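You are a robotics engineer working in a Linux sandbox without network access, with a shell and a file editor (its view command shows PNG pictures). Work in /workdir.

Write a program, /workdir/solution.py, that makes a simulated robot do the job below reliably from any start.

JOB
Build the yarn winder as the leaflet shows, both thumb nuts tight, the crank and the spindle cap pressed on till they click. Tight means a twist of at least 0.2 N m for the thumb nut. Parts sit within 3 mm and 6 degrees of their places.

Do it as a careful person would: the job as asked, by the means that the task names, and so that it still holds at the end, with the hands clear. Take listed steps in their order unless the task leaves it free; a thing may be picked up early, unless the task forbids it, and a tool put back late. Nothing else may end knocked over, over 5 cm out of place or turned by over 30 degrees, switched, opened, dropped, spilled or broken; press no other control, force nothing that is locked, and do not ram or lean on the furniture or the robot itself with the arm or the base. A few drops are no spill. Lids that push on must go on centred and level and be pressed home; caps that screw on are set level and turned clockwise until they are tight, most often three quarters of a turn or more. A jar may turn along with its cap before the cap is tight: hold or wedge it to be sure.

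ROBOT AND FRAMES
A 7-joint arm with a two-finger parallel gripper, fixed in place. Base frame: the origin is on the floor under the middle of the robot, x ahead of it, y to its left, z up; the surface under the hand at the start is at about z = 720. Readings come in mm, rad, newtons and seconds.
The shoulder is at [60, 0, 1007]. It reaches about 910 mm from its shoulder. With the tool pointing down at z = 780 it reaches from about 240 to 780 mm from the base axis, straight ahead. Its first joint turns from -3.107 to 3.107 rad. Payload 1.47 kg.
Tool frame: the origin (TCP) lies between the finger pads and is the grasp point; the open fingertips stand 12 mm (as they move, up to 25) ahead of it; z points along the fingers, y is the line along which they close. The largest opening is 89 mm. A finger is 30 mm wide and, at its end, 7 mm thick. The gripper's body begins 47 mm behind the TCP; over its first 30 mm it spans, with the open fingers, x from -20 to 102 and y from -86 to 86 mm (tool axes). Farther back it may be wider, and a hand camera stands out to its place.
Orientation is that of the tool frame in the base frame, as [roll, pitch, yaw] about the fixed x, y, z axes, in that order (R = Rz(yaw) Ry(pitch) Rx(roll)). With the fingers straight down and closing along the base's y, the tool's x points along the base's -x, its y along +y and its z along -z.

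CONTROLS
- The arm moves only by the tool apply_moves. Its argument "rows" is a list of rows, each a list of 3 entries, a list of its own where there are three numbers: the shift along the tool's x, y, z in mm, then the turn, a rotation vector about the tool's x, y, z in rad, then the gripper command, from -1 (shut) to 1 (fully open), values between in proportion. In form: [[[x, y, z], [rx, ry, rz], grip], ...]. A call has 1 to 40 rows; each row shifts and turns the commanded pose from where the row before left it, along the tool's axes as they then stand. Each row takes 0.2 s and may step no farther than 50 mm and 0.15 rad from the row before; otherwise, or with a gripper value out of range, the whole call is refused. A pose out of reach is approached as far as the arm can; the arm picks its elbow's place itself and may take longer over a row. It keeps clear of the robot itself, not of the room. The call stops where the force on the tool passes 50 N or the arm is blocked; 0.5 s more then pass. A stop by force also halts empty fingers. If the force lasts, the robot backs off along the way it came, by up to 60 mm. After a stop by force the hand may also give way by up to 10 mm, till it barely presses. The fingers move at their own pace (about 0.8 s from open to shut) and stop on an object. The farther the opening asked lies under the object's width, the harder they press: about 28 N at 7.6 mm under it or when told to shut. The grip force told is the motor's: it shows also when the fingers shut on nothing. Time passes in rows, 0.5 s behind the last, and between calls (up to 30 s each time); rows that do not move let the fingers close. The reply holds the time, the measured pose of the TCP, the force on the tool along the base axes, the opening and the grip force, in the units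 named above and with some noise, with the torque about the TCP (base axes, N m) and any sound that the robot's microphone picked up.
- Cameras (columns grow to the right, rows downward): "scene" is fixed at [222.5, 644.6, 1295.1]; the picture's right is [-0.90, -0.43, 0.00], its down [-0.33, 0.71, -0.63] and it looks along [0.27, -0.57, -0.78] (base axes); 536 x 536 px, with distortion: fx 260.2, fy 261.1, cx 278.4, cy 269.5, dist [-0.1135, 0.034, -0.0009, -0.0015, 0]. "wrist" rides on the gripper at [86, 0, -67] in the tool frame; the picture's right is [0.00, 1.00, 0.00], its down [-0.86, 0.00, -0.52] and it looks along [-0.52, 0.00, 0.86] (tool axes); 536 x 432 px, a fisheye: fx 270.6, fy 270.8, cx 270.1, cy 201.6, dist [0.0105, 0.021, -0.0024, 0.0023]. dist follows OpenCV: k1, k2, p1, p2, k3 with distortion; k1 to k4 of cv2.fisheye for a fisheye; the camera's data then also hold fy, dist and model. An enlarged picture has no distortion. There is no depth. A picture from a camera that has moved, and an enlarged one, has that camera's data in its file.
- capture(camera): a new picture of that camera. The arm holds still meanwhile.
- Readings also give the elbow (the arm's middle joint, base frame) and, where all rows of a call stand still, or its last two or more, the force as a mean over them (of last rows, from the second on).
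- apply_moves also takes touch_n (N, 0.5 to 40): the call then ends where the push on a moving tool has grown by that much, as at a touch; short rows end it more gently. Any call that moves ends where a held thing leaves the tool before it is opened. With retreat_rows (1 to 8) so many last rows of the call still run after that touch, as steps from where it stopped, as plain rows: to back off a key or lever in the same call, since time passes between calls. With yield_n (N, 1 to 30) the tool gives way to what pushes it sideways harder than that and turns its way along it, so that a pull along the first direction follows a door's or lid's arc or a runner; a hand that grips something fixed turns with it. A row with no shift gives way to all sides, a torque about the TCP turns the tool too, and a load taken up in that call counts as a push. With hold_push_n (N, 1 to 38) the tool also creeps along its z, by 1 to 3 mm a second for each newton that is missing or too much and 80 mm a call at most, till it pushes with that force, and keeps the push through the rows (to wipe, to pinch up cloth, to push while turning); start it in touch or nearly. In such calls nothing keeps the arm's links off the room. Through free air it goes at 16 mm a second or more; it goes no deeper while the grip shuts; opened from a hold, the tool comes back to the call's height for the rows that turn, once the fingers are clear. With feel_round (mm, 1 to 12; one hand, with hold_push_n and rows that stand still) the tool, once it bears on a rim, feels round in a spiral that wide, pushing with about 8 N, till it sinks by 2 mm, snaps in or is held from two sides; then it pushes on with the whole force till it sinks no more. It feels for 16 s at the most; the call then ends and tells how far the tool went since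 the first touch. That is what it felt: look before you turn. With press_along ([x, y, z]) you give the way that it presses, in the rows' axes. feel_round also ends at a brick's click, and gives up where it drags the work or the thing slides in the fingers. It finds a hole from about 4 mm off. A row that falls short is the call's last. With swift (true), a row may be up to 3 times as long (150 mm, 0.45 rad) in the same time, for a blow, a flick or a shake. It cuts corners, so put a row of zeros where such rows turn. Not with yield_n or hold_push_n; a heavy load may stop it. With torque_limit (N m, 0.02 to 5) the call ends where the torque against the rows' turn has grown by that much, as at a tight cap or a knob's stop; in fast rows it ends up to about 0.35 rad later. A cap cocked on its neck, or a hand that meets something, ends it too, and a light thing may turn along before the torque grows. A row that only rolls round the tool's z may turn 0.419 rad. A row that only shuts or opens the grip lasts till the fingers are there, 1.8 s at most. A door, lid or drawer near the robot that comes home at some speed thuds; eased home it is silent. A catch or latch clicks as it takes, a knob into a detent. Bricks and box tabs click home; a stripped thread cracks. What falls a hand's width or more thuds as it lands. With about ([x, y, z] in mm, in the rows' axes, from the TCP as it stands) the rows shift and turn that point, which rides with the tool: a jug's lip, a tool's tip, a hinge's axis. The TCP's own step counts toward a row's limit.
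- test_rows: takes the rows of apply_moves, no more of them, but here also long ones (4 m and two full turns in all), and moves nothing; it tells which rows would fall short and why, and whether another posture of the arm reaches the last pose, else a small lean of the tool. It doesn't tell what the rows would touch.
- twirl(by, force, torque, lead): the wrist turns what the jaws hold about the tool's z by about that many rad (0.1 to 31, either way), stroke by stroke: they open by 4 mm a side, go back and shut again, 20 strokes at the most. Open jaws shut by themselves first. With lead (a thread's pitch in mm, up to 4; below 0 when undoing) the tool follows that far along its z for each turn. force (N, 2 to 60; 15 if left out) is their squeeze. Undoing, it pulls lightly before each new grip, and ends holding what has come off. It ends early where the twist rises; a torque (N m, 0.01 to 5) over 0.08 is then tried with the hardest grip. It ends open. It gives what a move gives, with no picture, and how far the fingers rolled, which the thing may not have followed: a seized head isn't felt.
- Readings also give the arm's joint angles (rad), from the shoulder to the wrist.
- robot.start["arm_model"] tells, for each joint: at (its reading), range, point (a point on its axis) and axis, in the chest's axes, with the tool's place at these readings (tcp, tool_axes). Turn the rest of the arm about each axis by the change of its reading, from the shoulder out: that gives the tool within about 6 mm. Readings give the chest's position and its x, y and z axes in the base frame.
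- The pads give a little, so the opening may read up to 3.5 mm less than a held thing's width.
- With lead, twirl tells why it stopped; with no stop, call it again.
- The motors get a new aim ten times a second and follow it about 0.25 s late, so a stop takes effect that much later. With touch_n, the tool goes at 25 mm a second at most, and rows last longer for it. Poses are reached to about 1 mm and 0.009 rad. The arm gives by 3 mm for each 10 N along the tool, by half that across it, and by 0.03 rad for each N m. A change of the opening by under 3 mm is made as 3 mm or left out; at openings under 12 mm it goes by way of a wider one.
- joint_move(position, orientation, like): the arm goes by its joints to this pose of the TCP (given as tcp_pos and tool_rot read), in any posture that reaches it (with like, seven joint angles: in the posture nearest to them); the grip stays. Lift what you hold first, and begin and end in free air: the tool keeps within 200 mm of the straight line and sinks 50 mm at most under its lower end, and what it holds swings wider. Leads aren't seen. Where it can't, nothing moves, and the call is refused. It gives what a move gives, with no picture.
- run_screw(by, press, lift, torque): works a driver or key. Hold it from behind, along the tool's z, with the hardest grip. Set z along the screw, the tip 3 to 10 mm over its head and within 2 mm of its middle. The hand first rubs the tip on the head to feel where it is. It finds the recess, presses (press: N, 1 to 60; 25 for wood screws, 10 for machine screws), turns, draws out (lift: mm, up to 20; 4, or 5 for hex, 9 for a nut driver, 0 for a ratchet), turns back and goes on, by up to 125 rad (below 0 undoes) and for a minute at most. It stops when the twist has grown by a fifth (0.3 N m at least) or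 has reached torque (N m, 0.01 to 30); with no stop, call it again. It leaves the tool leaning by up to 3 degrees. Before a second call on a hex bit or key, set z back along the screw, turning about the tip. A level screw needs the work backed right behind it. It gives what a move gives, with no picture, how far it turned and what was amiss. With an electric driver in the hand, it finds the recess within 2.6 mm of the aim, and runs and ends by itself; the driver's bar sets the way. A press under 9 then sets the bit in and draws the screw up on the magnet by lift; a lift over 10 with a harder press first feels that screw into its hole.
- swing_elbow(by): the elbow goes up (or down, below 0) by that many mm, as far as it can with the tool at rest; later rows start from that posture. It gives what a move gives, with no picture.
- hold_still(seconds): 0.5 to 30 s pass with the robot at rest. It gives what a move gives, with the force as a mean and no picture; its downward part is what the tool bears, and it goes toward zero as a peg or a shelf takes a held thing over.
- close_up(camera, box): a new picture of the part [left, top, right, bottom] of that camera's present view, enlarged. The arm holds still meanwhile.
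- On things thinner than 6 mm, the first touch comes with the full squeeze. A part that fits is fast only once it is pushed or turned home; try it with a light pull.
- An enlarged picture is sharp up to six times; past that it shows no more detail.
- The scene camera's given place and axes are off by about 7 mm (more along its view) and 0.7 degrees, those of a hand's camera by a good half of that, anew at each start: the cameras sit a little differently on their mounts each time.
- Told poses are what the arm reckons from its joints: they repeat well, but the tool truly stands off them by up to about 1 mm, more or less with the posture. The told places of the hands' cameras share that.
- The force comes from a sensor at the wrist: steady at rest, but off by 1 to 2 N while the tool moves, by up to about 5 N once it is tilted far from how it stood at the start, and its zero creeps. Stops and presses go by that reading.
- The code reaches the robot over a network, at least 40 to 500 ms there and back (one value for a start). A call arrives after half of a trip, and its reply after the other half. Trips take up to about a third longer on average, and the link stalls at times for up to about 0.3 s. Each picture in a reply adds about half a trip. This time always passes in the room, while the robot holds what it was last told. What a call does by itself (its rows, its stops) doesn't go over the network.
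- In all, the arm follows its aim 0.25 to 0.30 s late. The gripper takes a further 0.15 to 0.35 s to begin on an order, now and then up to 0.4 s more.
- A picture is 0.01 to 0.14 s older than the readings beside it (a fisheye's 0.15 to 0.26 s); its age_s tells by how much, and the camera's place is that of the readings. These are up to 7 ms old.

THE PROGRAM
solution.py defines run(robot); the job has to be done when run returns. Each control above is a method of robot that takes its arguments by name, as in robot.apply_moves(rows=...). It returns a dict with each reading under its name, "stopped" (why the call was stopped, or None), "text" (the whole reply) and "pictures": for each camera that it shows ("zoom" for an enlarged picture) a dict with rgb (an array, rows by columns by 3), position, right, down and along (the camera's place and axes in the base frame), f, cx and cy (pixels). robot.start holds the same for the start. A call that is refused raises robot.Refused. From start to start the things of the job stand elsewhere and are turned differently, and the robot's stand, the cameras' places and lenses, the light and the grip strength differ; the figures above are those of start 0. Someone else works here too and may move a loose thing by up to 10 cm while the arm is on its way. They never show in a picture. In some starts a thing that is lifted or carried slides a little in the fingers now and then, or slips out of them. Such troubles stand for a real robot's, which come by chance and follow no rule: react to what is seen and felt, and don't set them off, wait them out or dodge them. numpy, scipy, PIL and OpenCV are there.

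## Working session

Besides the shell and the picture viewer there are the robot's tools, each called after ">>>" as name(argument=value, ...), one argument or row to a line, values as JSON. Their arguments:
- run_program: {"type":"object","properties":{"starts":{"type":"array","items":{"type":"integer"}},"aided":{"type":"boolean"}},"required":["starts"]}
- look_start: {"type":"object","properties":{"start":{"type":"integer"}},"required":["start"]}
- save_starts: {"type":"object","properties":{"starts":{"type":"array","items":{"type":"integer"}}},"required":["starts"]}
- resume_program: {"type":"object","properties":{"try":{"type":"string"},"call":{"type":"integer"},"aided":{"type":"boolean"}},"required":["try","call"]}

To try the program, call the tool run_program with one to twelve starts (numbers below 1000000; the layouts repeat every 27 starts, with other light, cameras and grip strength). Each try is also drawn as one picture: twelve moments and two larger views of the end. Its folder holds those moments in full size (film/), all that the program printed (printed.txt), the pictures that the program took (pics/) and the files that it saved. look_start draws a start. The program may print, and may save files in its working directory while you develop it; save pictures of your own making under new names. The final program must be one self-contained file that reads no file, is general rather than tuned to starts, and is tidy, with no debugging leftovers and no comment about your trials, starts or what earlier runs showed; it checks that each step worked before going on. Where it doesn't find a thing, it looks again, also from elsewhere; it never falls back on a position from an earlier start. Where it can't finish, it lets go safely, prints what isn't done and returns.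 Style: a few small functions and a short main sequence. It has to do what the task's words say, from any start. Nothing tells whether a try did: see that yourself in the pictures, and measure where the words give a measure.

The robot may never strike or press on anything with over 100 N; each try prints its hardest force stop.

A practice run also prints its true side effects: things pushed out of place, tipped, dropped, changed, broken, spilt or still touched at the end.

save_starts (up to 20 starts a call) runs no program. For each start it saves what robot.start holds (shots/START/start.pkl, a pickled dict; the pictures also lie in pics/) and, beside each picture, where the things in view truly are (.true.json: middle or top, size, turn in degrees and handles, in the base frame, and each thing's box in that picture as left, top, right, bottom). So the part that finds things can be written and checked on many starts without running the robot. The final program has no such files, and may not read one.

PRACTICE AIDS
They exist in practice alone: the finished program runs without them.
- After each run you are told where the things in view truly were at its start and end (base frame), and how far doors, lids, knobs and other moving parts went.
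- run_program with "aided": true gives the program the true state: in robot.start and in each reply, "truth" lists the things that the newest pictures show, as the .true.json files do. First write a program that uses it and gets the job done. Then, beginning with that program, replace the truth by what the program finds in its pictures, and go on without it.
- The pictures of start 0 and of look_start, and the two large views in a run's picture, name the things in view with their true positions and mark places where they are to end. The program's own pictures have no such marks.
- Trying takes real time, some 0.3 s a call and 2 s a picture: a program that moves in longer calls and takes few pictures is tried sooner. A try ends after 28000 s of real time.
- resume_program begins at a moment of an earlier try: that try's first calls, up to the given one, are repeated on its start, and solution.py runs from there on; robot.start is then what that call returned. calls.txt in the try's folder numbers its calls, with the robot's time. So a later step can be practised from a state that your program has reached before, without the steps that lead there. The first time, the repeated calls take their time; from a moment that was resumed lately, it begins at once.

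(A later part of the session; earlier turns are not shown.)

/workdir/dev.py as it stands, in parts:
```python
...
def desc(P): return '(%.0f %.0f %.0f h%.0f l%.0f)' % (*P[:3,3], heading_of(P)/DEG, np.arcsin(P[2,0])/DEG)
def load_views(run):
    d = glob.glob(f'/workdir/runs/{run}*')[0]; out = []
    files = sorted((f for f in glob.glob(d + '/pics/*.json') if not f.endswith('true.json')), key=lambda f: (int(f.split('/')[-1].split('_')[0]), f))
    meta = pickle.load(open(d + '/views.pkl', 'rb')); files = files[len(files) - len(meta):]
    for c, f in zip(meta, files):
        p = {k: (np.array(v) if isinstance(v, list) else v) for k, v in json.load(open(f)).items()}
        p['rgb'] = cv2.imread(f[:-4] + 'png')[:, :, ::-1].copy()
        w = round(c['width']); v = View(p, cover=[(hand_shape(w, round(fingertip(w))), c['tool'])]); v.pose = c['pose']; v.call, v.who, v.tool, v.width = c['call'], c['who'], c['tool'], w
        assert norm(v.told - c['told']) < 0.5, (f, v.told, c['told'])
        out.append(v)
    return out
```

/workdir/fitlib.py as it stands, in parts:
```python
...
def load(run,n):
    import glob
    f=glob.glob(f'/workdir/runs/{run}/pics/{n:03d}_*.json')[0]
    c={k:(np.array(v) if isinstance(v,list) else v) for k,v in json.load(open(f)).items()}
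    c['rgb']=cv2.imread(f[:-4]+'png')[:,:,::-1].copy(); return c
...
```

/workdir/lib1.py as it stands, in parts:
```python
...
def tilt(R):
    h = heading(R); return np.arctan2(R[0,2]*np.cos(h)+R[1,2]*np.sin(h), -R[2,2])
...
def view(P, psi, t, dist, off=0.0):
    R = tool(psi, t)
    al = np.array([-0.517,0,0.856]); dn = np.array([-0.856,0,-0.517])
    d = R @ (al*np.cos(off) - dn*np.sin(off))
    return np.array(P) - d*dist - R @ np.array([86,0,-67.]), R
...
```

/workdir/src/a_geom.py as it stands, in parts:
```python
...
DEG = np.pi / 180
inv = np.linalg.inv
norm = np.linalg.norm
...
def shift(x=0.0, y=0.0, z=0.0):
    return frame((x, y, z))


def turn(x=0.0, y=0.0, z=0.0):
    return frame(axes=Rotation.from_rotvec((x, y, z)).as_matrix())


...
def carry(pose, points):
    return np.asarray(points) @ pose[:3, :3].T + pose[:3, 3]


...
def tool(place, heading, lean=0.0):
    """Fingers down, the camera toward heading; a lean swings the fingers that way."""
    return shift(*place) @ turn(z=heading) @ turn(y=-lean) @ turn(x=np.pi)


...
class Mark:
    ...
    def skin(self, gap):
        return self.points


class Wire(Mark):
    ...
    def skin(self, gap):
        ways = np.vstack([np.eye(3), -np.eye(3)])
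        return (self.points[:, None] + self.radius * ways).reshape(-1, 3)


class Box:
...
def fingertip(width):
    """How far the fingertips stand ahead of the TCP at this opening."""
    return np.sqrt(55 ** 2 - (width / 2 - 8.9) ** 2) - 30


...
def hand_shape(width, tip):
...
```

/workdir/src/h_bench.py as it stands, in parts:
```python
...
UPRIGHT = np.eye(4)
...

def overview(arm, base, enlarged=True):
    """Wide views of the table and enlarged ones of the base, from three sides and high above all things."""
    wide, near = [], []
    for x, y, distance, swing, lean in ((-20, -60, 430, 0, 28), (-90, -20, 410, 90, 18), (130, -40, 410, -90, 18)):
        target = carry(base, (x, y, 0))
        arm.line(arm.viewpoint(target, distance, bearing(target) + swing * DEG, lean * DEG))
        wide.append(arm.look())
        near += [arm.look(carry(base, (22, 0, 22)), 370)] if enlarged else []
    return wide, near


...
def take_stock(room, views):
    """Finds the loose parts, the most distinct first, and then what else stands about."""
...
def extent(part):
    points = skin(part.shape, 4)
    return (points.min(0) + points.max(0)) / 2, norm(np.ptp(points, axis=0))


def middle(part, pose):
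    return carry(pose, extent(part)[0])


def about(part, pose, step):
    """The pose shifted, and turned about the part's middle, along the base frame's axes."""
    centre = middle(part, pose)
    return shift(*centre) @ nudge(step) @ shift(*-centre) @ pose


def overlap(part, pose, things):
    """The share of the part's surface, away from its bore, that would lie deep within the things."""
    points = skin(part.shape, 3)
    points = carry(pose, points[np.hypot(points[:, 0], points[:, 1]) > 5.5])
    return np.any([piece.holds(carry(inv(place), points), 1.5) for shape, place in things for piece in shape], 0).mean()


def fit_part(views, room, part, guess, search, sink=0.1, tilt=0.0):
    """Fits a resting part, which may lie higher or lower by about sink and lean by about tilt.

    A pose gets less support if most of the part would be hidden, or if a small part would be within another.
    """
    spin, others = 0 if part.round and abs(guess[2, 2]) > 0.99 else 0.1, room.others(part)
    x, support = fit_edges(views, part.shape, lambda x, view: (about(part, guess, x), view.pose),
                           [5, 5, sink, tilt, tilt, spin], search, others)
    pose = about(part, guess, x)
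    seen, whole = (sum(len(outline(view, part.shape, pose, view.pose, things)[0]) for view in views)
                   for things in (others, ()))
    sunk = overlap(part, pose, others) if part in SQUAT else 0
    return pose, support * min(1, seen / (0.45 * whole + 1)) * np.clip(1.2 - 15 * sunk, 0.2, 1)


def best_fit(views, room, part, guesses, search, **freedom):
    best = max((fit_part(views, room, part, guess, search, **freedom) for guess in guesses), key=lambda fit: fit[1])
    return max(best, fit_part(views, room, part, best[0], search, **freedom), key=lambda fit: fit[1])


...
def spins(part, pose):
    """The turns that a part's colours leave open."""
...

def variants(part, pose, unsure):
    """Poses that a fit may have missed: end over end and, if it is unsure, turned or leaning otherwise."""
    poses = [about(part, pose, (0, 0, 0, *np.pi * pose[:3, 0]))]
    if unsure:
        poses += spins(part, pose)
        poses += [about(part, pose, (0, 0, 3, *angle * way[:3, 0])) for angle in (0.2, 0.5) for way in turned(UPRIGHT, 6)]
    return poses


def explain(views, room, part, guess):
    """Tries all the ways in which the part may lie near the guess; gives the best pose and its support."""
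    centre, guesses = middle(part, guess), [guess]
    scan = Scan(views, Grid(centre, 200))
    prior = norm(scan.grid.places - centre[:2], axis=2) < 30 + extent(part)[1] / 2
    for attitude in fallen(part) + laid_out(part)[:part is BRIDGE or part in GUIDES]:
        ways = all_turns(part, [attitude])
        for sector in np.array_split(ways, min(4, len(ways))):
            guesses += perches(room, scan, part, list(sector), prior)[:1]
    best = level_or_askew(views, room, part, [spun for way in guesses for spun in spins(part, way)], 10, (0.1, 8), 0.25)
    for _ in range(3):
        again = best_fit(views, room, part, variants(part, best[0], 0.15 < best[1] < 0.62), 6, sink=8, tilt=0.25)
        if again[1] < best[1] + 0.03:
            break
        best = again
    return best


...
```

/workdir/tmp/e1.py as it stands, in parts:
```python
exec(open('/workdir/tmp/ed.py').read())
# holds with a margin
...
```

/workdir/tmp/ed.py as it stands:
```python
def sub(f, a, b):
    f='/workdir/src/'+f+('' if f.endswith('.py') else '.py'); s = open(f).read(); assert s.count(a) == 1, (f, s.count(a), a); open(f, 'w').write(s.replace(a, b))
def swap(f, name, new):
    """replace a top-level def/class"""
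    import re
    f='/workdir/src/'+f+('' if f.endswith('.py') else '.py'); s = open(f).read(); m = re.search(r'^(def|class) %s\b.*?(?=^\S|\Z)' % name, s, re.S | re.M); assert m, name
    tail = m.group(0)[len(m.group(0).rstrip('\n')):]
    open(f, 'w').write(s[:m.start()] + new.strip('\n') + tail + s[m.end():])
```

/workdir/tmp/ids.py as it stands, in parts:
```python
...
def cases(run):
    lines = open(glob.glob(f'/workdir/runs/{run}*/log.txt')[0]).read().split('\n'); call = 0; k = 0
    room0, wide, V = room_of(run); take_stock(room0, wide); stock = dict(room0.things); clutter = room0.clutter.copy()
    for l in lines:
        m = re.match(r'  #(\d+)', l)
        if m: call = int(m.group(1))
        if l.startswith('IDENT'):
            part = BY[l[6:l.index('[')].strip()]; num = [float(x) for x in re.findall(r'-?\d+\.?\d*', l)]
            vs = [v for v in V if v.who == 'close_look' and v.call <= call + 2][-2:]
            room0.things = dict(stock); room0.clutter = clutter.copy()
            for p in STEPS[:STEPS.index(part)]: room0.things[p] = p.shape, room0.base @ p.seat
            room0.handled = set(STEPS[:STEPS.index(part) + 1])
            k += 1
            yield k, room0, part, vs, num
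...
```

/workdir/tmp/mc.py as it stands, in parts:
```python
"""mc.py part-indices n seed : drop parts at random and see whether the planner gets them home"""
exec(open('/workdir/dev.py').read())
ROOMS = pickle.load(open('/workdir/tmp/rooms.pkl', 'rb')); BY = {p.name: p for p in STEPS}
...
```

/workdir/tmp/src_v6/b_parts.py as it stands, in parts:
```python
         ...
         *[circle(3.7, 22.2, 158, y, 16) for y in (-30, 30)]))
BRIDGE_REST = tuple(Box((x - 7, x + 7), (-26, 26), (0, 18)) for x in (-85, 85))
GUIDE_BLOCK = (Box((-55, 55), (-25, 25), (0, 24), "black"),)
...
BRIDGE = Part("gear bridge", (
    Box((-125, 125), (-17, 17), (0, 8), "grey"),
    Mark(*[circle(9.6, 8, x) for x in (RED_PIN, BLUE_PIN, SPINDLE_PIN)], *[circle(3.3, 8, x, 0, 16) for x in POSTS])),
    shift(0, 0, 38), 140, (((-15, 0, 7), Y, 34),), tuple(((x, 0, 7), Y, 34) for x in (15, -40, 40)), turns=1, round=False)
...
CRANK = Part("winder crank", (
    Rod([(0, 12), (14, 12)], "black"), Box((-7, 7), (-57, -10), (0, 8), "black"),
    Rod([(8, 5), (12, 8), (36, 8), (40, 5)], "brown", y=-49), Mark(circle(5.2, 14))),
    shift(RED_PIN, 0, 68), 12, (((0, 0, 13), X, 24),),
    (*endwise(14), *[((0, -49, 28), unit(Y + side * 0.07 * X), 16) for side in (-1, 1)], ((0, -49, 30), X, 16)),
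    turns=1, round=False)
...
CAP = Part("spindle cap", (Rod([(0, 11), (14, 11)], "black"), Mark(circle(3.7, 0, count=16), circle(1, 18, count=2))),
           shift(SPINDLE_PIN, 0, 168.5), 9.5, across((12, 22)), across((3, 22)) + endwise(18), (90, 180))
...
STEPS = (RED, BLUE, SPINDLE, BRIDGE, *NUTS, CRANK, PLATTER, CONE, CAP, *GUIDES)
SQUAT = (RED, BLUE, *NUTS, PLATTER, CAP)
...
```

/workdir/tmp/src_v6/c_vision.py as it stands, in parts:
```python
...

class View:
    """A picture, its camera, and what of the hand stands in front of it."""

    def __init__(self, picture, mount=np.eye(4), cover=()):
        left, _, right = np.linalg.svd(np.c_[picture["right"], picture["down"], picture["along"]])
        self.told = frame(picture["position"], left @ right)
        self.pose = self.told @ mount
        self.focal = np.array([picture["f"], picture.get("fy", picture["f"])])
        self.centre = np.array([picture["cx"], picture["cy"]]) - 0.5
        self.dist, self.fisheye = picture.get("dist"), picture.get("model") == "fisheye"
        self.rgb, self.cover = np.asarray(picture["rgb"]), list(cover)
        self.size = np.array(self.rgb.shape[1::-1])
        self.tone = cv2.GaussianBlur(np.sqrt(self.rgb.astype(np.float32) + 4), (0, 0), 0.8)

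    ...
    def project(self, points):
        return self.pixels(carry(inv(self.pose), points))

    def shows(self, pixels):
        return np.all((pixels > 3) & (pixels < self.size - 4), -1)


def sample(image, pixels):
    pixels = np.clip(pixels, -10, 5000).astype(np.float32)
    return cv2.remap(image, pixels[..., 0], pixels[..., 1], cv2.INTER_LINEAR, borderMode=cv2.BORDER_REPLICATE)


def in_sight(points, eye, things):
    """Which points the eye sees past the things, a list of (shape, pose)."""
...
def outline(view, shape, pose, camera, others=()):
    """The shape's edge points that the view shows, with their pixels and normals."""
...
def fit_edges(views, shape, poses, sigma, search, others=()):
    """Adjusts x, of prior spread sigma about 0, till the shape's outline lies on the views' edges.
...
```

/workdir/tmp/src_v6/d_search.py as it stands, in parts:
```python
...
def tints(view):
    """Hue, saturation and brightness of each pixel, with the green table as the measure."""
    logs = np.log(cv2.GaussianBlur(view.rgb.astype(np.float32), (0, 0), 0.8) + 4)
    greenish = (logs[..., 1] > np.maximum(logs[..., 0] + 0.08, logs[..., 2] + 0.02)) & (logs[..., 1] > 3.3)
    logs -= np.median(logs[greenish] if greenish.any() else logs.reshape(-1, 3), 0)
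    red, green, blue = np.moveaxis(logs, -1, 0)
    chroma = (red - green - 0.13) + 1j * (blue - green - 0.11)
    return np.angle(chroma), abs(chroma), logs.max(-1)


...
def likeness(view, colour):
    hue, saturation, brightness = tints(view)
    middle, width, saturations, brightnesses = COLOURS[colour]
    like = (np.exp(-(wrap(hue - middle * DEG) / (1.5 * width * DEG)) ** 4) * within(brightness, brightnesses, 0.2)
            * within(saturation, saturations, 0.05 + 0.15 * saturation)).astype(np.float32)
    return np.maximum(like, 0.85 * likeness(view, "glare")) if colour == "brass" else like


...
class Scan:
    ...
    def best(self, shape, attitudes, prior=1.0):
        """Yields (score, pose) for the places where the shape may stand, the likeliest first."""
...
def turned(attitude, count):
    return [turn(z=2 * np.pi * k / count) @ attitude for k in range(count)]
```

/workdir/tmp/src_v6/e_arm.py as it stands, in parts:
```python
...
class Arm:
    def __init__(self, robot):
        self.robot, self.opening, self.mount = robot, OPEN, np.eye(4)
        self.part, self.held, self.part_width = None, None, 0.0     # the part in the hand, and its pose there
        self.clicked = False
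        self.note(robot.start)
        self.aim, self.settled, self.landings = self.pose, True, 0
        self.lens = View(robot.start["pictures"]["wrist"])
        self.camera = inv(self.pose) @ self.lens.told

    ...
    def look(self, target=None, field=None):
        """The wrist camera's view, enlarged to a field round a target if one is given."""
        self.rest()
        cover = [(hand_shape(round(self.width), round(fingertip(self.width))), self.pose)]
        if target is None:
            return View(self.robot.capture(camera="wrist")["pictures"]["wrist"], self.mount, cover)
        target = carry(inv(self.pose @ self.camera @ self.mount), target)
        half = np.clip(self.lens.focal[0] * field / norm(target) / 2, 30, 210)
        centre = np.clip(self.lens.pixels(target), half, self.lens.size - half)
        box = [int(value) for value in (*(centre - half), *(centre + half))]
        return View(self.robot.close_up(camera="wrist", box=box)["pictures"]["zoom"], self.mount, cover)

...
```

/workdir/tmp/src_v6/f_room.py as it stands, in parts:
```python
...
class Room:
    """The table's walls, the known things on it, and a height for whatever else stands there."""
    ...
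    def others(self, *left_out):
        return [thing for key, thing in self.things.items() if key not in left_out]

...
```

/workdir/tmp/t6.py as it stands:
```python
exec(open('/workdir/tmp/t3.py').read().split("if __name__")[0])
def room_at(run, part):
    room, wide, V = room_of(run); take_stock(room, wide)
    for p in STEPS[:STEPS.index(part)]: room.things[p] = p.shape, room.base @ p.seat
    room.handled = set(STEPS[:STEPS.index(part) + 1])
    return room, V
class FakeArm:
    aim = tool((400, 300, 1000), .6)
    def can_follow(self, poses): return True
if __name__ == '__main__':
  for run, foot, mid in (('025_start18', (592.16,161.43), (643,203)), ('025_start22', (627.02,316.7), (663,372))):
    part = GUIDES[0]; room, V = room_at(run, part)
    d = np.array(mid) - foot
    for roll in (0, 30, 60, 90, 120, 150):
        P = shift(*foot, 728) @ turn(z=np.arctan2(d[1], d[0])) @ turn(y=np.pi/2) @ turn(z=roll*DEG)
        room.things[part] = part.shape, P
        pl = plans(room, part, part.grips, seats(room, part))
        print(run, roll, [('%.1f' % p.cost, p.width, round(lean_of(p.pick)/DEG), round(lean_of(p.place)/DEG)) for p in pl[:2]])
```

```bash
cd /workdir && cat > tmp/lib.py <<'E'
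exec(open('/workdir/dev.py').read())
import re
def room_of(run):
    V = load_views(run); wide = [v for v in V if v.who == 'overview' and v.fisheye][:3]
    mount = inv(V[-1].told) @ V[-1].pose
    for v in wide: v.pose = v.told @ mount
    l = [x for x in open(glob.glob(f'/workdir/runs/{run}*/log.txt')[0]) if x.startswith('CAL')][-1]
    b = np.array(re.findall(r'-?\d+\.?\d*', l)[:6], float)
    return Room(shift(*b[:3]) @ turn(z=b[5]*DEG)), wide, V
def room_at(run, part):
    room, wide, V = room_of(run); take_stock(room, wide)
    for p in STEPS[:STEPS.index(part)]: room.things[p] = p.shape, room.base @ p.seat
    room.handled = set(STEPS[:STEPS.index(part) + 1])
    return room, V
class FakeArm:
    aim = tool((400, 300, 1000), .6)
    def can_follow(self, poses): return True
E
sed -i "2s|.*|exec(open('/workdir/tmp/lib.py').read())|" tmp/ids.py
export OMP_NUM_THREADS=1 OPENBLAS_NUM_THREADS=1
(python3 tmp/ids.py 025_start18 025_start19 > tmp/o1.txt 2>&1 &) ; timeout 560 python3 tmp/ids.py 025_start21 025_start22 > tmp/o2.txt 2>&1; cat tmp/o1.txt tmp/o2.txt | cut -c10-150
```

```text
18 1 red gear old [293.76, 430.38, 721.24, 0.0, 0.74] new [293.8 430.4 721.2] 0 0.74 16s 
18 2 blue gear old [479.88, 457.02, 720.0, 0.0, 0.05] new [479.9 457.  720. ] 0 0.01 5s 
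18 3 blue gear old [406.73, 586.48, 720.95, 0.0, 0.77] new [406.7 586.5 720.9] 0 0.77 12s 
18 4 spindle gear old [544.41, 133.61, 742.15, 97.0, 0.53] new [544.5 133.6 742.2] 97 0.53 30s 
18 5 gear bridge old [423.0, 203.55, 731.2, 1.0, 0.64] new [423.2 203.5 739.3] 179 0.89 19s   <<<<
18 6 left thumb nut old [527.16, 240.82, 735.22, 178.0, 0.79] new [527.2 240.8 735.2] 178 0.79 7s 
18 7 left thumb nut old [500.85, 265.63, 734.96, 178.0, 0.78] new [500.8 265.6 735. ] 178 0.78 7s 
18 8 left thumb nut old [299.73, 436.46, 734.89, 179.0, 0.79] new [299.7 436.5 734.9] 179 0.79 6s 
18 9 left thumb nut old [303.72, 438.85, 733.61, 88.0, 0.69] new [303.7 438.8 733.6] 88 0.69 10s 
18 10 left thumb nut old [305.4, 445.68, 720.98, 0.0, 0.88] new [305.4 445.7 721. ] 0 0.88 6s 
18 11 winder crank old [551.67, 129.9, 732.91, 91.0, 0.56] new [551.7 129.9 732.9] 91 0.56 49s 
18 12 cone platter old [583.11, 241.08, 742.0, 0.0, 0.11] new [583.1 241.  742. ] 0 0.11 2s 
18 13 cone platter old [599.34, 238.77, 781.28, 140.0, 0.41] new [600.7 238.  786.2] 148 0.30 10s   <<<<
18 14 cone platter old [583.57, 259.26, 742.0, 0.0, 0.1] new [583.6 259.3 742. ] 0 0.12 3s 
18 15 cone platter old [425.59, 418.78, 760.2, 180.0, 0.17] new [468.2 469.5 760.2] 180 0.09 3s   <<<<
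18 16 cone platter old [434.13, 416.08, 750.3, 173.0, 0.26] new [401.  405.5 742. ] 0 0.10 3s   <<<<
18 17 cone platter old [581.02, 336.41, 742.0, 0.0, 0.08] new [581.  336.4 742. ] 0 0.08 3s 
18 18 cone platter old [494.09, 340.86, 760.2, 180.0, 0.14] new [503.7 344.2 760.2] 180 0.10 3s   <<<<
18 19 cone platter old [267.44, 389.04, 738.23, 180.0, 0.65] new [267.4 389.  738.2] 180 0.65 3s 
18 20 cone platter old [270.63, 388.08, 720.82, 1.0, 0.48] new [270.6 388.1 720.8] 0 0.49 10s 
18 21 cone platter old [270.67, 387.88, 720.11, 1.0, 0.56] new [270.5 387.8 720. ] 0 0.54 6s 
18 22 winding cone old [741.8, 225.91, 721.62, 0.0, 0.69] new [741.8 225.9 721.6] 0 0.69 5s 
18 23 spindle cap old [472.68, 355.27, 757.51, 9.0, 0.36] new [469.1 356.5 768.9] 173 0.32 5s   <<<<
18 24 spindle cap old [462.38, 383.13, 773.92, 76.0, 0.52] new [432.7 348.1 760.5] 71 0.51 7s   <<<<
18 25 spindle cap old [459.33, 388.49, 790.96, 111.0, 0.66] new [448.8 351.7 777. ] 90 0.37 5s   <<<<
18 26 spindle cap old [458.4, 386.32, 792.41, 109.0, 0.7] new [461.5 373.3 769.8] 75 0.79 6s   <<<<
18 27 spindle cap old [311.81, 436.17, 720.69, 84.0, 0.41] new [286.8 454.  724.6] 19 0.61 7s   <<<<
18 28 spindle cap old [397.09, 254.18, 725.36, 38.0, 0.64] new [393.2 265.7 719.9] 32 0.47 7s   <<<<
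18 29 spindle cap old [355.59, 436.54, 720.73, 1.0, 0.72] new [355.6 436.5 720.7] 0 0.72 3s 
18 30 tall yarn guide old [604.14, 68.14, 749.99, 0.0, 0.16] new [607.8  67.  760.2] 5 0.26 37s   <<<<
18 31 tall yarn guide old [590.13, 64.74, 728.88, 0.0, 0.77] new [590.2  64.7 728.8] 0 0.77 33s 
21 1 red gear old [266.69, 410.48, 719.99, 0.0, 0.67] new [266.7 410.5 720. ] 0 0.67 16s 
21 2 blue gear old [524.38, 515.54, 719.94, 0.0, 0.63] new [524.4 515.5 720. ] 0 0.63 12s 
21 3 spindle gear old [711.95, 274.01, 720.0, 0.0, 0.54] new [712.  274.  718.8] 0 0.59 28s 
21 4 gear bridge old [435.14, 278.84, 734.98, 7.0, 0.75] new [434.6 279.7 743.1] 173 0.84 19s   <<<<
21 5 left thumb nut old [432.51, 421.25, 795.09, 99.0, 0.64] new [466.9 402.7 777.5] 81 0.48 11s   <<<<
21 6 left thumb nut old [431.88, 417.68, 794.08, 93.0, 0.31] new [456.8 429.6 814.5] 55 0.38 11s   <<<<
21 7 left thumb nut old [587.1, 428.05, 733.21, 179.0, 0.78] new [587.1 428.1 733.2] 179 0.79 6s 
21 8 left thumb nut old [587.21, 427.29, 733.17, 176.0, 0.62] new [587.2 427.3 733.2] 176 0.63 11s 
21 9 left thumb nut old [302.96, 438.13, 734.01, 180.0, 0.65] new [303.  438.1 734. ] 180 0.65 6s 
21 10 left thumb nut old [314.09, 436.82, 732.99, 90.0, 0.65] new [314.1 436.9 733. ] 90 0.63 6s 
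21 11 left thumb nut old [307.64, 442.84, 719.98, 0.0, 0.77] new [307.6 442.8 720. ] 0 0.77 6s 
21 12 left thumb nut old [436.71, 434.36, 720.0, 0.0, 0.0] new [436.7 434.4 720. ] 0 0.00 2s 
21 13 left thumb nut old [373.89, 568.42, 719.95, 0.0, 0.74] new [373.9 568.4 720. ] 0 0.73 6s 
21 14 winder crank old [427.35, 325.15, 732.03, 92.0, 0.53] new [427.4 325.2 732. ] 92 0.52 31s 
21 15 cone platter old [555.05, 352.3, 742.0, 0.0, 0.13] new [635.3 269.5 760.2] 180 0.07 3s   <<<<
21 16 cone platter old [513.31, 175.68, 719.54, 0.0, 0.64] new [513.3 175.7 719.5] 0 0.64 7s 
21 17 winding cone old [651.16, 361.61, 743.42, 98.0, 0.64] new [651.1 361.6 743.5] 98 0.63 4s 
21 18 winding cone old [668.89, 361.07, 743.79, 98.0, 0.59] new [668.9 361.1 743.8] 98 0.60 9s 
21 19 spindle cap old [460.94, 304.55, 719.99, 0.0, 0.74] new [460.9 304.5 720. ] 0 0.73 3s 
21 20 tall yarn guide old [686.27, 148.93, 724.42, 79.0, 0.55] new [686.3 148.9 724.5] 79 0.54 36s 
21 21 tall yarn guide old [604.03, 74.9, 727.95, 90.0, 0.48] new [604.   74.8 728. ] 90 0.52 23s 
21 22 tall yarn guide old [603.86, 74.7, 727.92, 90.0, 0.48] new [603.8  74.9 727.5] 90 0.54 44s 
21 23 tall yarn guide old [603.98, 74.89, 728.54, 90.0, 0.62] new [604.   74.9 728.5] 90 0.62 24s bash:  6067 Killed                     timeout 560 python3 tmp/ids.py 025_start21 025_start22 > tmp/o2.txt 2>&1
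```

```bash
cd /workdir && python3 - <<'E'
s = open('dev.py').read()
s = s.replace('''def load_views(run):''', '''class LazyView(View):
    def __init__(self, f, c):
        p = {k: (np.array(v) if isinstance(v, list) else v) for k, v in json.load(open(f)).items()}
        p['rgb'] = np.zeros((2, 2, 3), np.uint8); w = round(c['width'])
        View.__init__(self, p, cover=[(hand_shape(w, round(fingertip(w))), c['tool'])]); del self.rgb, self.tone, self.size
        self.file, self.pose, self.call, self.who, self.tool, self.width = f, c['pose'], c['call'], c['who'], c['tool'], w
        assert norm(self.told - c['told']) < 0.5
    def __getattr__(self, name):
        if name not in ('rgb', 'tone', 'size'): raise AttributeError(name)
        self.rgb = cv2.imread(self.file[:-4] + 'png')[:, :, ::-1].copy(); self.size = np.array(self.rgb.shape[1::-1])
        self.tone = cv2.GaussianBlur(np.sqrt(self.rgb.astype(np.float32) + 4), (0, 0), 0.8); return getattr(self, name)
def load_views(run):''')
i = s.index("    for c, f in zip(meta, files):")
s = s[:i] + "    return [LazyView(f, c) for c, f in zip(meta, files)]\n"
open('dev.py', 'w').write(s)
exec(open('/workdir/tmp/ed.py').read())
sub('h_bench', '''    poses = [about(part, pose, (0, 0, 0, *np.pi * pose[:3, 0]))]''', '''    poses = [about(part, pose, (0, 0, 0, *np.pi * pose[:3, 0])) if part.round else pose]''')
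E
export OMP_NUM_THREADS=1 OPENBLAS_NUM_THREADS=1; python3 tmp/ids.py 025_start18:13,24,26,27,28 025_start19:1,2 025_start21:5,6 | cut -c10-150
```

```text
18 13 cone platter old [599.34, 238.77, 781.28, 140.0, 0.41] new [600.7 238.  786.2] 148 0.30 11s   <<<<
18 24 spindle cap old [462.38, 383.13, 773.92, 76.0, 0.52] new [432.7 348.1 760.5] 71 0.51 7s   <<<<
18 26 spindle cap old [458.4, 386.32, 792.41, 109.0, 0.7] new [461.5 373.3 769.8] 75 0.79 5s   <<<<
18 27 spindle cap old [311.81, 436.17, 720.69, 84.0, 0.41] new [286.8 454.  724.6] 19 0.61 7s   <<<<
18 28 spindle cap old [397.09, 254.18, 725.36, 38.0, 0.64] new [393.2 265.7 719.9] 32 0.47 6s   <<<<
19 1 red gear old [319.48, 492.5, 734.35, 4.0, 0.3] new [320.  492.1 737.2] 9 0.79 29s   <<<<
19 2 red gear old [316.55, 496.4, 759.65, 131.0, 0.13] new [321.1 492.2 739. ] 8 0.81 27s   <<<<
21 5 left thumb nut old [432.51, 421.25, 795.09, 99.0, 0.64] new [466.9 402.7 777.5] 81 0.48 11s   <<<<
21 6 left thumb nut old [431.88, 417.68, 794.08, 93.0, 0.31] new [456.8 429.6 814.5] 55 0.38 11s   <<<<
```

View /workdir/tmp/a.png

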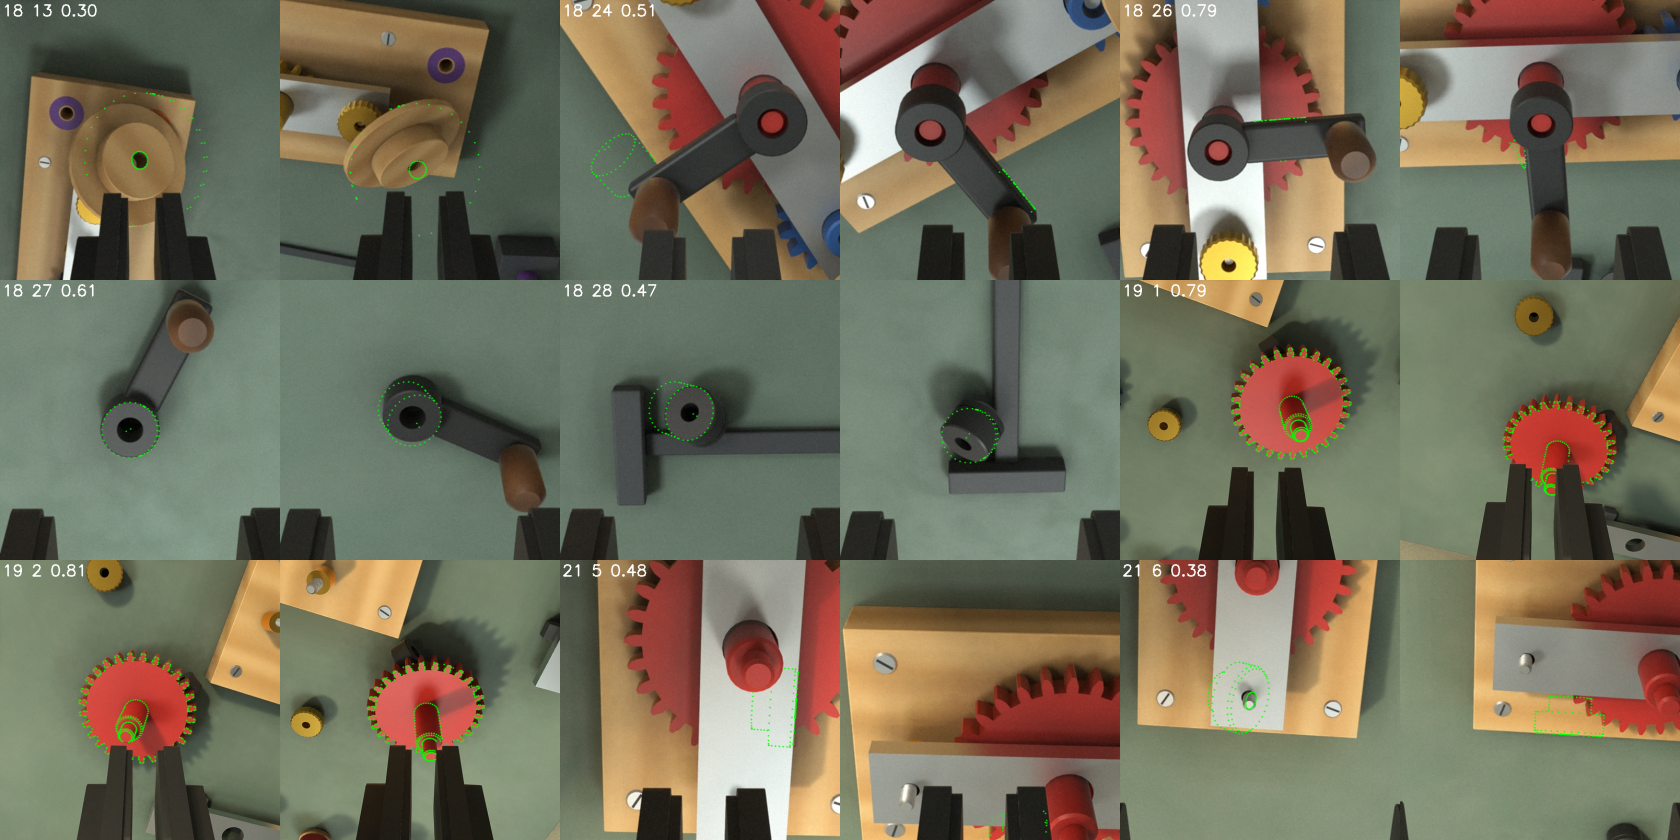

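```bash
cd /workdir && cat > tmp/e2.py <<'E'
exec(open('/workdir/tmp/ed.py').read())
sub('b_parts', '''BRIDGE_REST = tuple(Box((x - 7, x + 7), (-26, 26), (0, 18)) for x in (-85, 85))''',
 '''BRIDGE_REST = (*[Box((x - 7, x + 7), (-26, 26), (0, 18)) for x in (-85, 85)], Box((-85, 85), (-5, 5), (0, 6)))''')
sub('c_vision', '''    def __init__(self, picture, mount=np.eye(4), cover=()):''', '''    def __init__(self, picture, mount=np.eye(4), cover=(), earlier=None):''')
sub('c_vision', '''        self.tone = cv2.GaussianBlur(np.sqrt(self.rgb.astype(np.float32) + 4), (0, 0), 0.8)
''', '''        self.tone = cv2.GaussianBlur(np.sqrt(self.rgb.astype(np.float32) + 4), (0, 0), 0.8)
        self.table = table_colour(2 * np.log(self.tone[::3, ::3]), earlier and earlier.table)
''')
sub('c_vision', '''class View:''', '''def table_colour(logs, last):
    """The logarithm of the green table's colour in a picture, or the last one known if little of it shows."""
    green = (logs[..., 1] > np.maximum(logs[..., 0] + 0.08, logs[..., 2] + 0.02)) & (logs[..., 1] > 3.3)
    if green.mean() < 0.08 and last is not None:
        return last
    return np.median(logs[green] if green.any() else logs.reshape(-1, 3), 0)


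class View:''')
sub('d_search', '''    logs = np.log(cv2.GaussianBlur(view.rgb.astype(np.float32), (0, 0), 0.8) + 4)
    greenish = (logs[..., 1] > np.maximum(logs[..., 0] + 0.08, logs[..., 2] + 0.02)) & (logs[..., 1] > 3.3)
    logs -= np.median(logs[greenish] if greenish.any() else logs.reshape(-1, 3), 0)
''', '''    logs = np.log(cv2.GaussianBlur(view.rgb.astype(np.float32), (0, 0), 0.8) + 4) - view.table
''')
sub('e_arm', '''        self.lens = View(robot.start["pictures"]["wrist"])''', '''        self.lens = self.wide = View(robot.start["pictures"]["wrist"])''')
sub('e_arm', '''            return View(self.robot.capture(camera="wrist")["pictures"]["wrist"], self.mount, cover)''',
'''            self.wide = View(self.robot.capture(camera="wrist")["pictures"]["wrist"], self.mount, cover, self.wide)
            return self.wide''')
sub('e_arm', '''["pictures"]["zoom"], self.mount, cover)''', '''["pictures"]["zoom"], self.mount, cover, self.wide)''')
sub('h_bench', '''def fit_part(''', '''def in_colour(view, part, pose, things):
    """The share of the part's coloured face that the view shows, past the things, in its colour."""
    shown, eye = [], view.pose[:3, 3]
    for piece in [piece for piece in part.shape if piece.colour]:
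        points = carry(pose, skin((piece,), max(2.5, extent(part)[1] / 25)))
        points = points[in_sight(points, eye, [(part.shape, pose)])]
        if len(points):
            pixels = view.project(points)
            like = sample(likeness(view, piece.colour), pixels[None])[0]
            shown += list(like * view.shows(pixels) * in_sight(points, eye, [*view.cover, *things]))
    return np.mean(shown) if shown else 0.0


def fit_part(''')
swap('h_bench', 'variants', '''
def variants(part, pose):
    """Other attitudes at the same place, which a fit from this pose would miss."""
    if part.round:
        ways = [way for tilt, count in ((0, 1), (30, 6), (60, 8), (90, 10), (120, 8), (150, 6), (180, 1))
                for way in turned(turn(y=tilt * DEG), count)]
        return [shift(*middle(part, pose) - middle(part, way)) @ way for way in ways]
    leaning = [about(part, pose, (0, 0, 3, *angle * way[:3, 0])) for angle in (0.2, 0.5) for way in turned(UPRIGHT, 6)]
    return spins(part, pose) + leaning
''')
sub('h_bench', '''        again = best_fit(views, room, part, variants(part, best[0], 0.15 < best[1] < 0.62), 6, sink=8, tilt=0.25)
''', '''        if best[1] < 0.05 or best[1] > 0.62 and part is not CAP:
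            break
        again = best_fit(views, room, part, variants(part, best[0]), 8, sink=8, tilt=0.25)
''')
s = open('/workdir/dev.py').read()
s = s.replace("del self.rgb, self.tone, self.size", "del self.rgb, self.tone, self.size, self.table; self.earlier = None")
s = s.replace("if name not in ('rgb', 'tone', 'size')", "if name not in ('rgb', 'tone', 'size', 'table')").replace("(0, 0), 0.8); return getattr(self, name)", "(0, 0), 0.8)\n        self.table = table_colour(2 * np.log(self.tone[::3, ::3]), self.earlier and self.earlier.table); return getattr(self, name)")
s = s.replace("    return [LazyView(f, c) for c, f in zip(meta, files)]\n", "    V = [LazyView(f, c) for c, f in zip(meta, files)]; last = None\n    for v in V:\n        v.earlier = last if not v.fisheye else None\n        if v.fisheye: last = v\n    return V\n")
s = s.replace("p['rgb'] = np.zeros((2, 2, 3), np.uint8)", "p['rgb'] = np.ones((9, 9, 3), np.uint8)")
open('/workdir/dev.py', 'w').write(s)
E
python3 tmp/e2.py
cat > tmp/col.py <<'E'
exec(open('/workdir/tmp/ids.py').read().split("if __name__")[0])
for run in sys.argv[1:]:
    for k, room, part, vs, num in cases(run):
        if num[-1] < .45: continue
        if not part.round and 10 < num[6] < 170 or part in (BRIDGE, CRANK): continue
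        ways = [shift(*num[3:6]) @ w for w in turned(turn(y=num[6] * DEG), 24 if 10 < num[6] < 170 else 1)]
        pose, sup = best_fit(vs, room, part, [s for w in ways for s in spins(part, w)], 3, sink=1, tilt=.05)
        print(run[-2:], k, part.name, num[6:], '%.2f' % sup, ['%.2f/%.2f' % (in_colour(v, part, pose, room.others(part)), in_colour(v, part, pose, [])) for v in vs], flush=True)
E
export OMP_NUM_THREADS=1 OPENBLAS_NUM_THREADS=1; (python3 tmp/col.py 025_start18 > tmp/o1.txt 2>&1 &) ; timeout 560 python3 tmp/col.py 025_start21 025_start22 > tmp/o2.txt 2>&1; cat tmp/o1.txt tmp/o2.txt
```

```text
18 1 red gear [0.0, 0.74] 0.74 ['0.96/0.96', '0.98/0.98']
18 3 blue gear [0.0, 0.77] 0.77 ['0.97/0.97', '0.90/0.90']
18 6 left thumb nut [178.0, 0.79] 0.76 ['0.66/0.66', '0.60/0.64']
18 7 left thumb nut [178.0, 0.78] 0.78 ['0.68/0.68', '0.67/0.70']
18 8 left thumb nut [179.0, 0.79] 0.78 ['0.65/0.65', '0.70/0.70']
18 9 left thumb nut [88.0, 0.69] 0.69 ['0.58/0.58', '0.68/0.68']
18 10 left thumb nut [0.0, 0.88] 0.88 ['0.63/0.63', '0.70/0.70']
18 19 cone platter [180.0, 0.65] 0.71 ['0.67/0.67', '0.76/0.76']
18 20 cone platter [1.0, 0.48] 0.48 ['0.60/0.60', '0.69/0.69']
18 21 cone platter [1.0, 0.56] 0.56 ['0.73/0.73', '0.59/0.59']
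18 22 winding cone [0.0, 0.69] 0.69 ['0.61/0.61', '0.72/0.72']
18 24 spindle cap [76.0, 0.52] 0.24 ['0.04/0.56', '0.00/0.26']
18 25 spindle cap [111.0, 0.66] 0.14 ['0.01/0.14', '0.00/0.25']
18 26 spindle cap [109.0, 0.7] 0.15 ['0.01/0.24', '0.01/0.31']
18 28 spindle cap [38.0, 0.64] 0.62 ['0.64/0.64', '0.71/0.71']
18 29 spindle cap [1.0, 0.72] 0.72 ['0.34/0.34', '0.43/0.43']
18 31 tall yarn guide [0.0, 0.77] 0.75 ['0.70/0.70', '0.76/0.76']
025_start19 10 red gear old [320.05, 492.29, 733.32, 1.0, 0.27] new [321.1 492.1 738.7] 8 0.79 46s   <<<<
025_start19 11 red gear old [325.6, 492.33, 759.64, 131.0, 0.14] new [320.1 492.4 737.2] 8 0.75 45s   <<<<
21 1 red gear [0.0, 0.67] 0.68 ['0.97/0.97', '0.99/0.99']
21 2 blue gear [0.0, 0.63] 0.62 ['0.96/0.96', '0.96/0.96']
21 3 spindle gear [0.0, 0.54] 0.59 ['0.84/0.84', '0.82/0.82']
21 5 left thumb nut [99.0, 0.64] 0.65 ['0.26/0.26', '0.00/0.00']
21 7 left thumb nut [179.0, 0.78] 0.79 ['0.79/0.79', '0.70/0.70']
21 8 left thumb nut [176.0, 0.62] 0.60 ['0.75/0.75', '0.75/0.75']
21 9 left thumb nut [180.0, 0.65] 0.63 ['0.69/0.69', '0.73/0.73']
21 10 left thumb nut [90.0, 0.65] 0.66 ['0.66/0.66', '0.64/0.64']
21 11 left thumb nut [0.0, 0.77] 0.79 ['0.68/0.68', '0.75/0.75']
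21 13 left thumb nut [0.0, 0.74] 0.79 ['0.73/0.73', '0.36/0.36']
21 16 cone platter [0.0, 0.64] 0.64 ['0.66/0.66', '0.82/0.82']
21 17 winding cone [98.0, 0.64] 0.63 ['0.67/0.67', '0.69/0.69']
21 18 winding cone [98.0, 0.59] 0.59 ['0.67/0.67', '0.70/0.70']
21 19 spindle cap [0.0, 0.74] 0.74 ['0.48/0.48', '0.42/0.42']
22 2 red gear [0.0, 0.64] 0.65 ['0.99/0.99', '0.98/0.98']
22 3 blue gear [0.0, 0.68] 0.68 ['0.96/0.96', '0.98/0.98']
22 5 spindle gear [1.0, 0.51] 0.57 ['0.48/0.48', '0.58/0.58']
22 9 left thumb nut [56.0, 0.55] 0.45 ['0.14/0.14', '0.24/0.24']
22 10 left thumb nut [0.0, 0.78] 0.87 ['0.72/0.72', '0.75/0.75']
22 11 left thumb nut [3.0, 0.9] 0.89 ['0.62/0.63', '0.75/0.75']
22 12 right thumb nut [179.0, 0.69] 0.67 ['0.71/0.71', '0.74/0.74']
22 13 right thumb nut [179.0, 0.79] 0.78 ['0.72/0.72', '0.65/0.65']
22 14 right thumb nut [179.0, 0.78] 0.78 ['0.69/0.69', '0.77/0.77']
22 15 right thumb nut [0.0, 0.8] 0.82 ['0.67/0.67', '0.76/0.76']
22 19 cone platter [178.0, 0.65] 0.69 ['0.81/0.81', '0.88/0.88']
22 20 cone platter [0.0, 0.6] 0.60 ['0.72/0.72', '0.77/0.77']
22 22 winding cone [97.0, 0.64] 0.63 ['0.67/0.67', '0.71/0.71']
22 23 winding cone [0.0, 0.78] 0.77 ['0.73/0.73', '0.75/0.75']
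22 24 spindle cap [1.0, 0.47] 0.47 ['0.41/0.41', '0.31/0.31']
22 25 spindle cap [1.0, 0.68] 0.68 ['0.37/0.37', '0.34/0.34']
```

```bash
cd /workdir && cat > tmp/e3.py <<'E'
exec(open('/workdir/tmp/ed.py').read())
swap('h_bench', 'fit_part', '''
def credibility(views, part, pose, things):
    """Less than 1 if most of the part would be hidden, if it would lie within a thing or has the wrong colour."""
    seen, whole = (sum(len(outline(view, part.shape, pose, view.pose, cover)[0]) for view in views)
                   for cover in (things, ()))
    shares = [seen / (0.45 * whole + 1)]
    if len(views) > 1:
        shares.append(np.sqrt(np.prod([in_colour(view, part, pose, things) + 0.02 for view in views])) / 0.16)
    if part in SQUAT:
        shares.append(1.2 - 15 * overlap(part, pose, things))
    return np.prod(np.clip(shares, 0.1, 1))


def fit_part(views, room, part, guess, search, sink=0.1, tilt=0.0):
    """Fits a resting part, which may lie higher or lower by about sink and lean by about tilt."""
    spin, others = 0 if part.round and abs(guess[2, 2]) > 0.99 else 0.1, room.others(part)
    x, support = fit_edges(views, part.shape, lambda x, view: (about(part, guess, x), view.pose),
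                           [5, 5, sink, tilt, tilt, spin], search, others)
    pose = about(part, guess, x)
    return pose, support * credibility(views, part, pose, others)
''')
E
python3 tmp/e3.py; pkill -f ids.py; export OMP_NUM_THREADS=1 OPENBLAS_NUM_THREADS=1; python3 tmp/ids.py 025_start18:13,23,24,26,28 025_start21:5,6 025_start22:1,4,7,9,17,18,21,24 | cut -c10-150
```

```text
18 13 cone platter old [599.34, 238.77, 781.28, 140.0, 0.41] new [596.7 249.5 766.5] 39 0.53 29s   <<<<
18 23 spindle cap old [472.68, 355.27, 757.51, 9.0, 0.36] new [470.4 355.8 753. ] 90 0.01 2s   <<<<
18 24 spindle cap old [462.38, 383.13, 773.92, 76.0, 0.52] new [422.2 355.7 753. ] 90 0.03 3s   <<<<
18 26 spindle cap old [458.4, 386.32, 792.41, 109.0, 0.7] new [451.9 375.9 809.8] 94 0.42 24s   <<<<
18 28 spindle cap old [397.09, 254.18, 725.36, 38.0, 0.64] new [413.5 231.7 737.3] 86 0.33 10s   <<<<
21 5 left thumb nut old [432.51, 421.25, 795.09, 99.0, 0.64] new [458.1 408.  766. ] 0 0.11 21s   <<<<
21 6 left thumb nut old [431.88, 417.68, 794.08, 93.0, 0.31] new [441.6 421.  795.1] 0 0.03 2s   <<<<
22 1 red gear old [343.4, 510.94, 750.75, 129.0, 0.6] new [335.8 497.9 742. ] 0 0.15 34s   <<<<
22 4 spindle gear old [366.38, 579.85, 742.37, 97.0, 0.08] new [366.5 580.1 742.4] 97 0.07 30s 
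22 7 spindle gear old [644.35, 332.63, 740.74, 97.0, 0.55] new [644.4 332.6 740.8] 97 0.56 40s 
22 9 left thumb nut old [347.02, 577.31, 730.61, 56.0, 0.55] new [351.8 584.2 719.8] 5 0.69 15s   <<<<
22 17 winder crank old [384.93, 387.73, 719.17, 1.0, 0.63] new [384.9 387.7 719.2] 1 0.63 24s 
22 18 cone platter old [567.32, 331.74, 743.09, 160.0, 0.22] new [560.5 337.7 760.2] 180 0.10 14s   <<<<
22 21 winding cone old [486.79, 499.73, 739.41, 3.0, 0.23] new [507.9 433.9 758.4] 92 0.52 36s   <<<<
22 24 spindle cap old [615.2, 291.44, 718.89, 1.0, 0.47] new [615.3 291.5 718.8] 1 0.47 17s 
```

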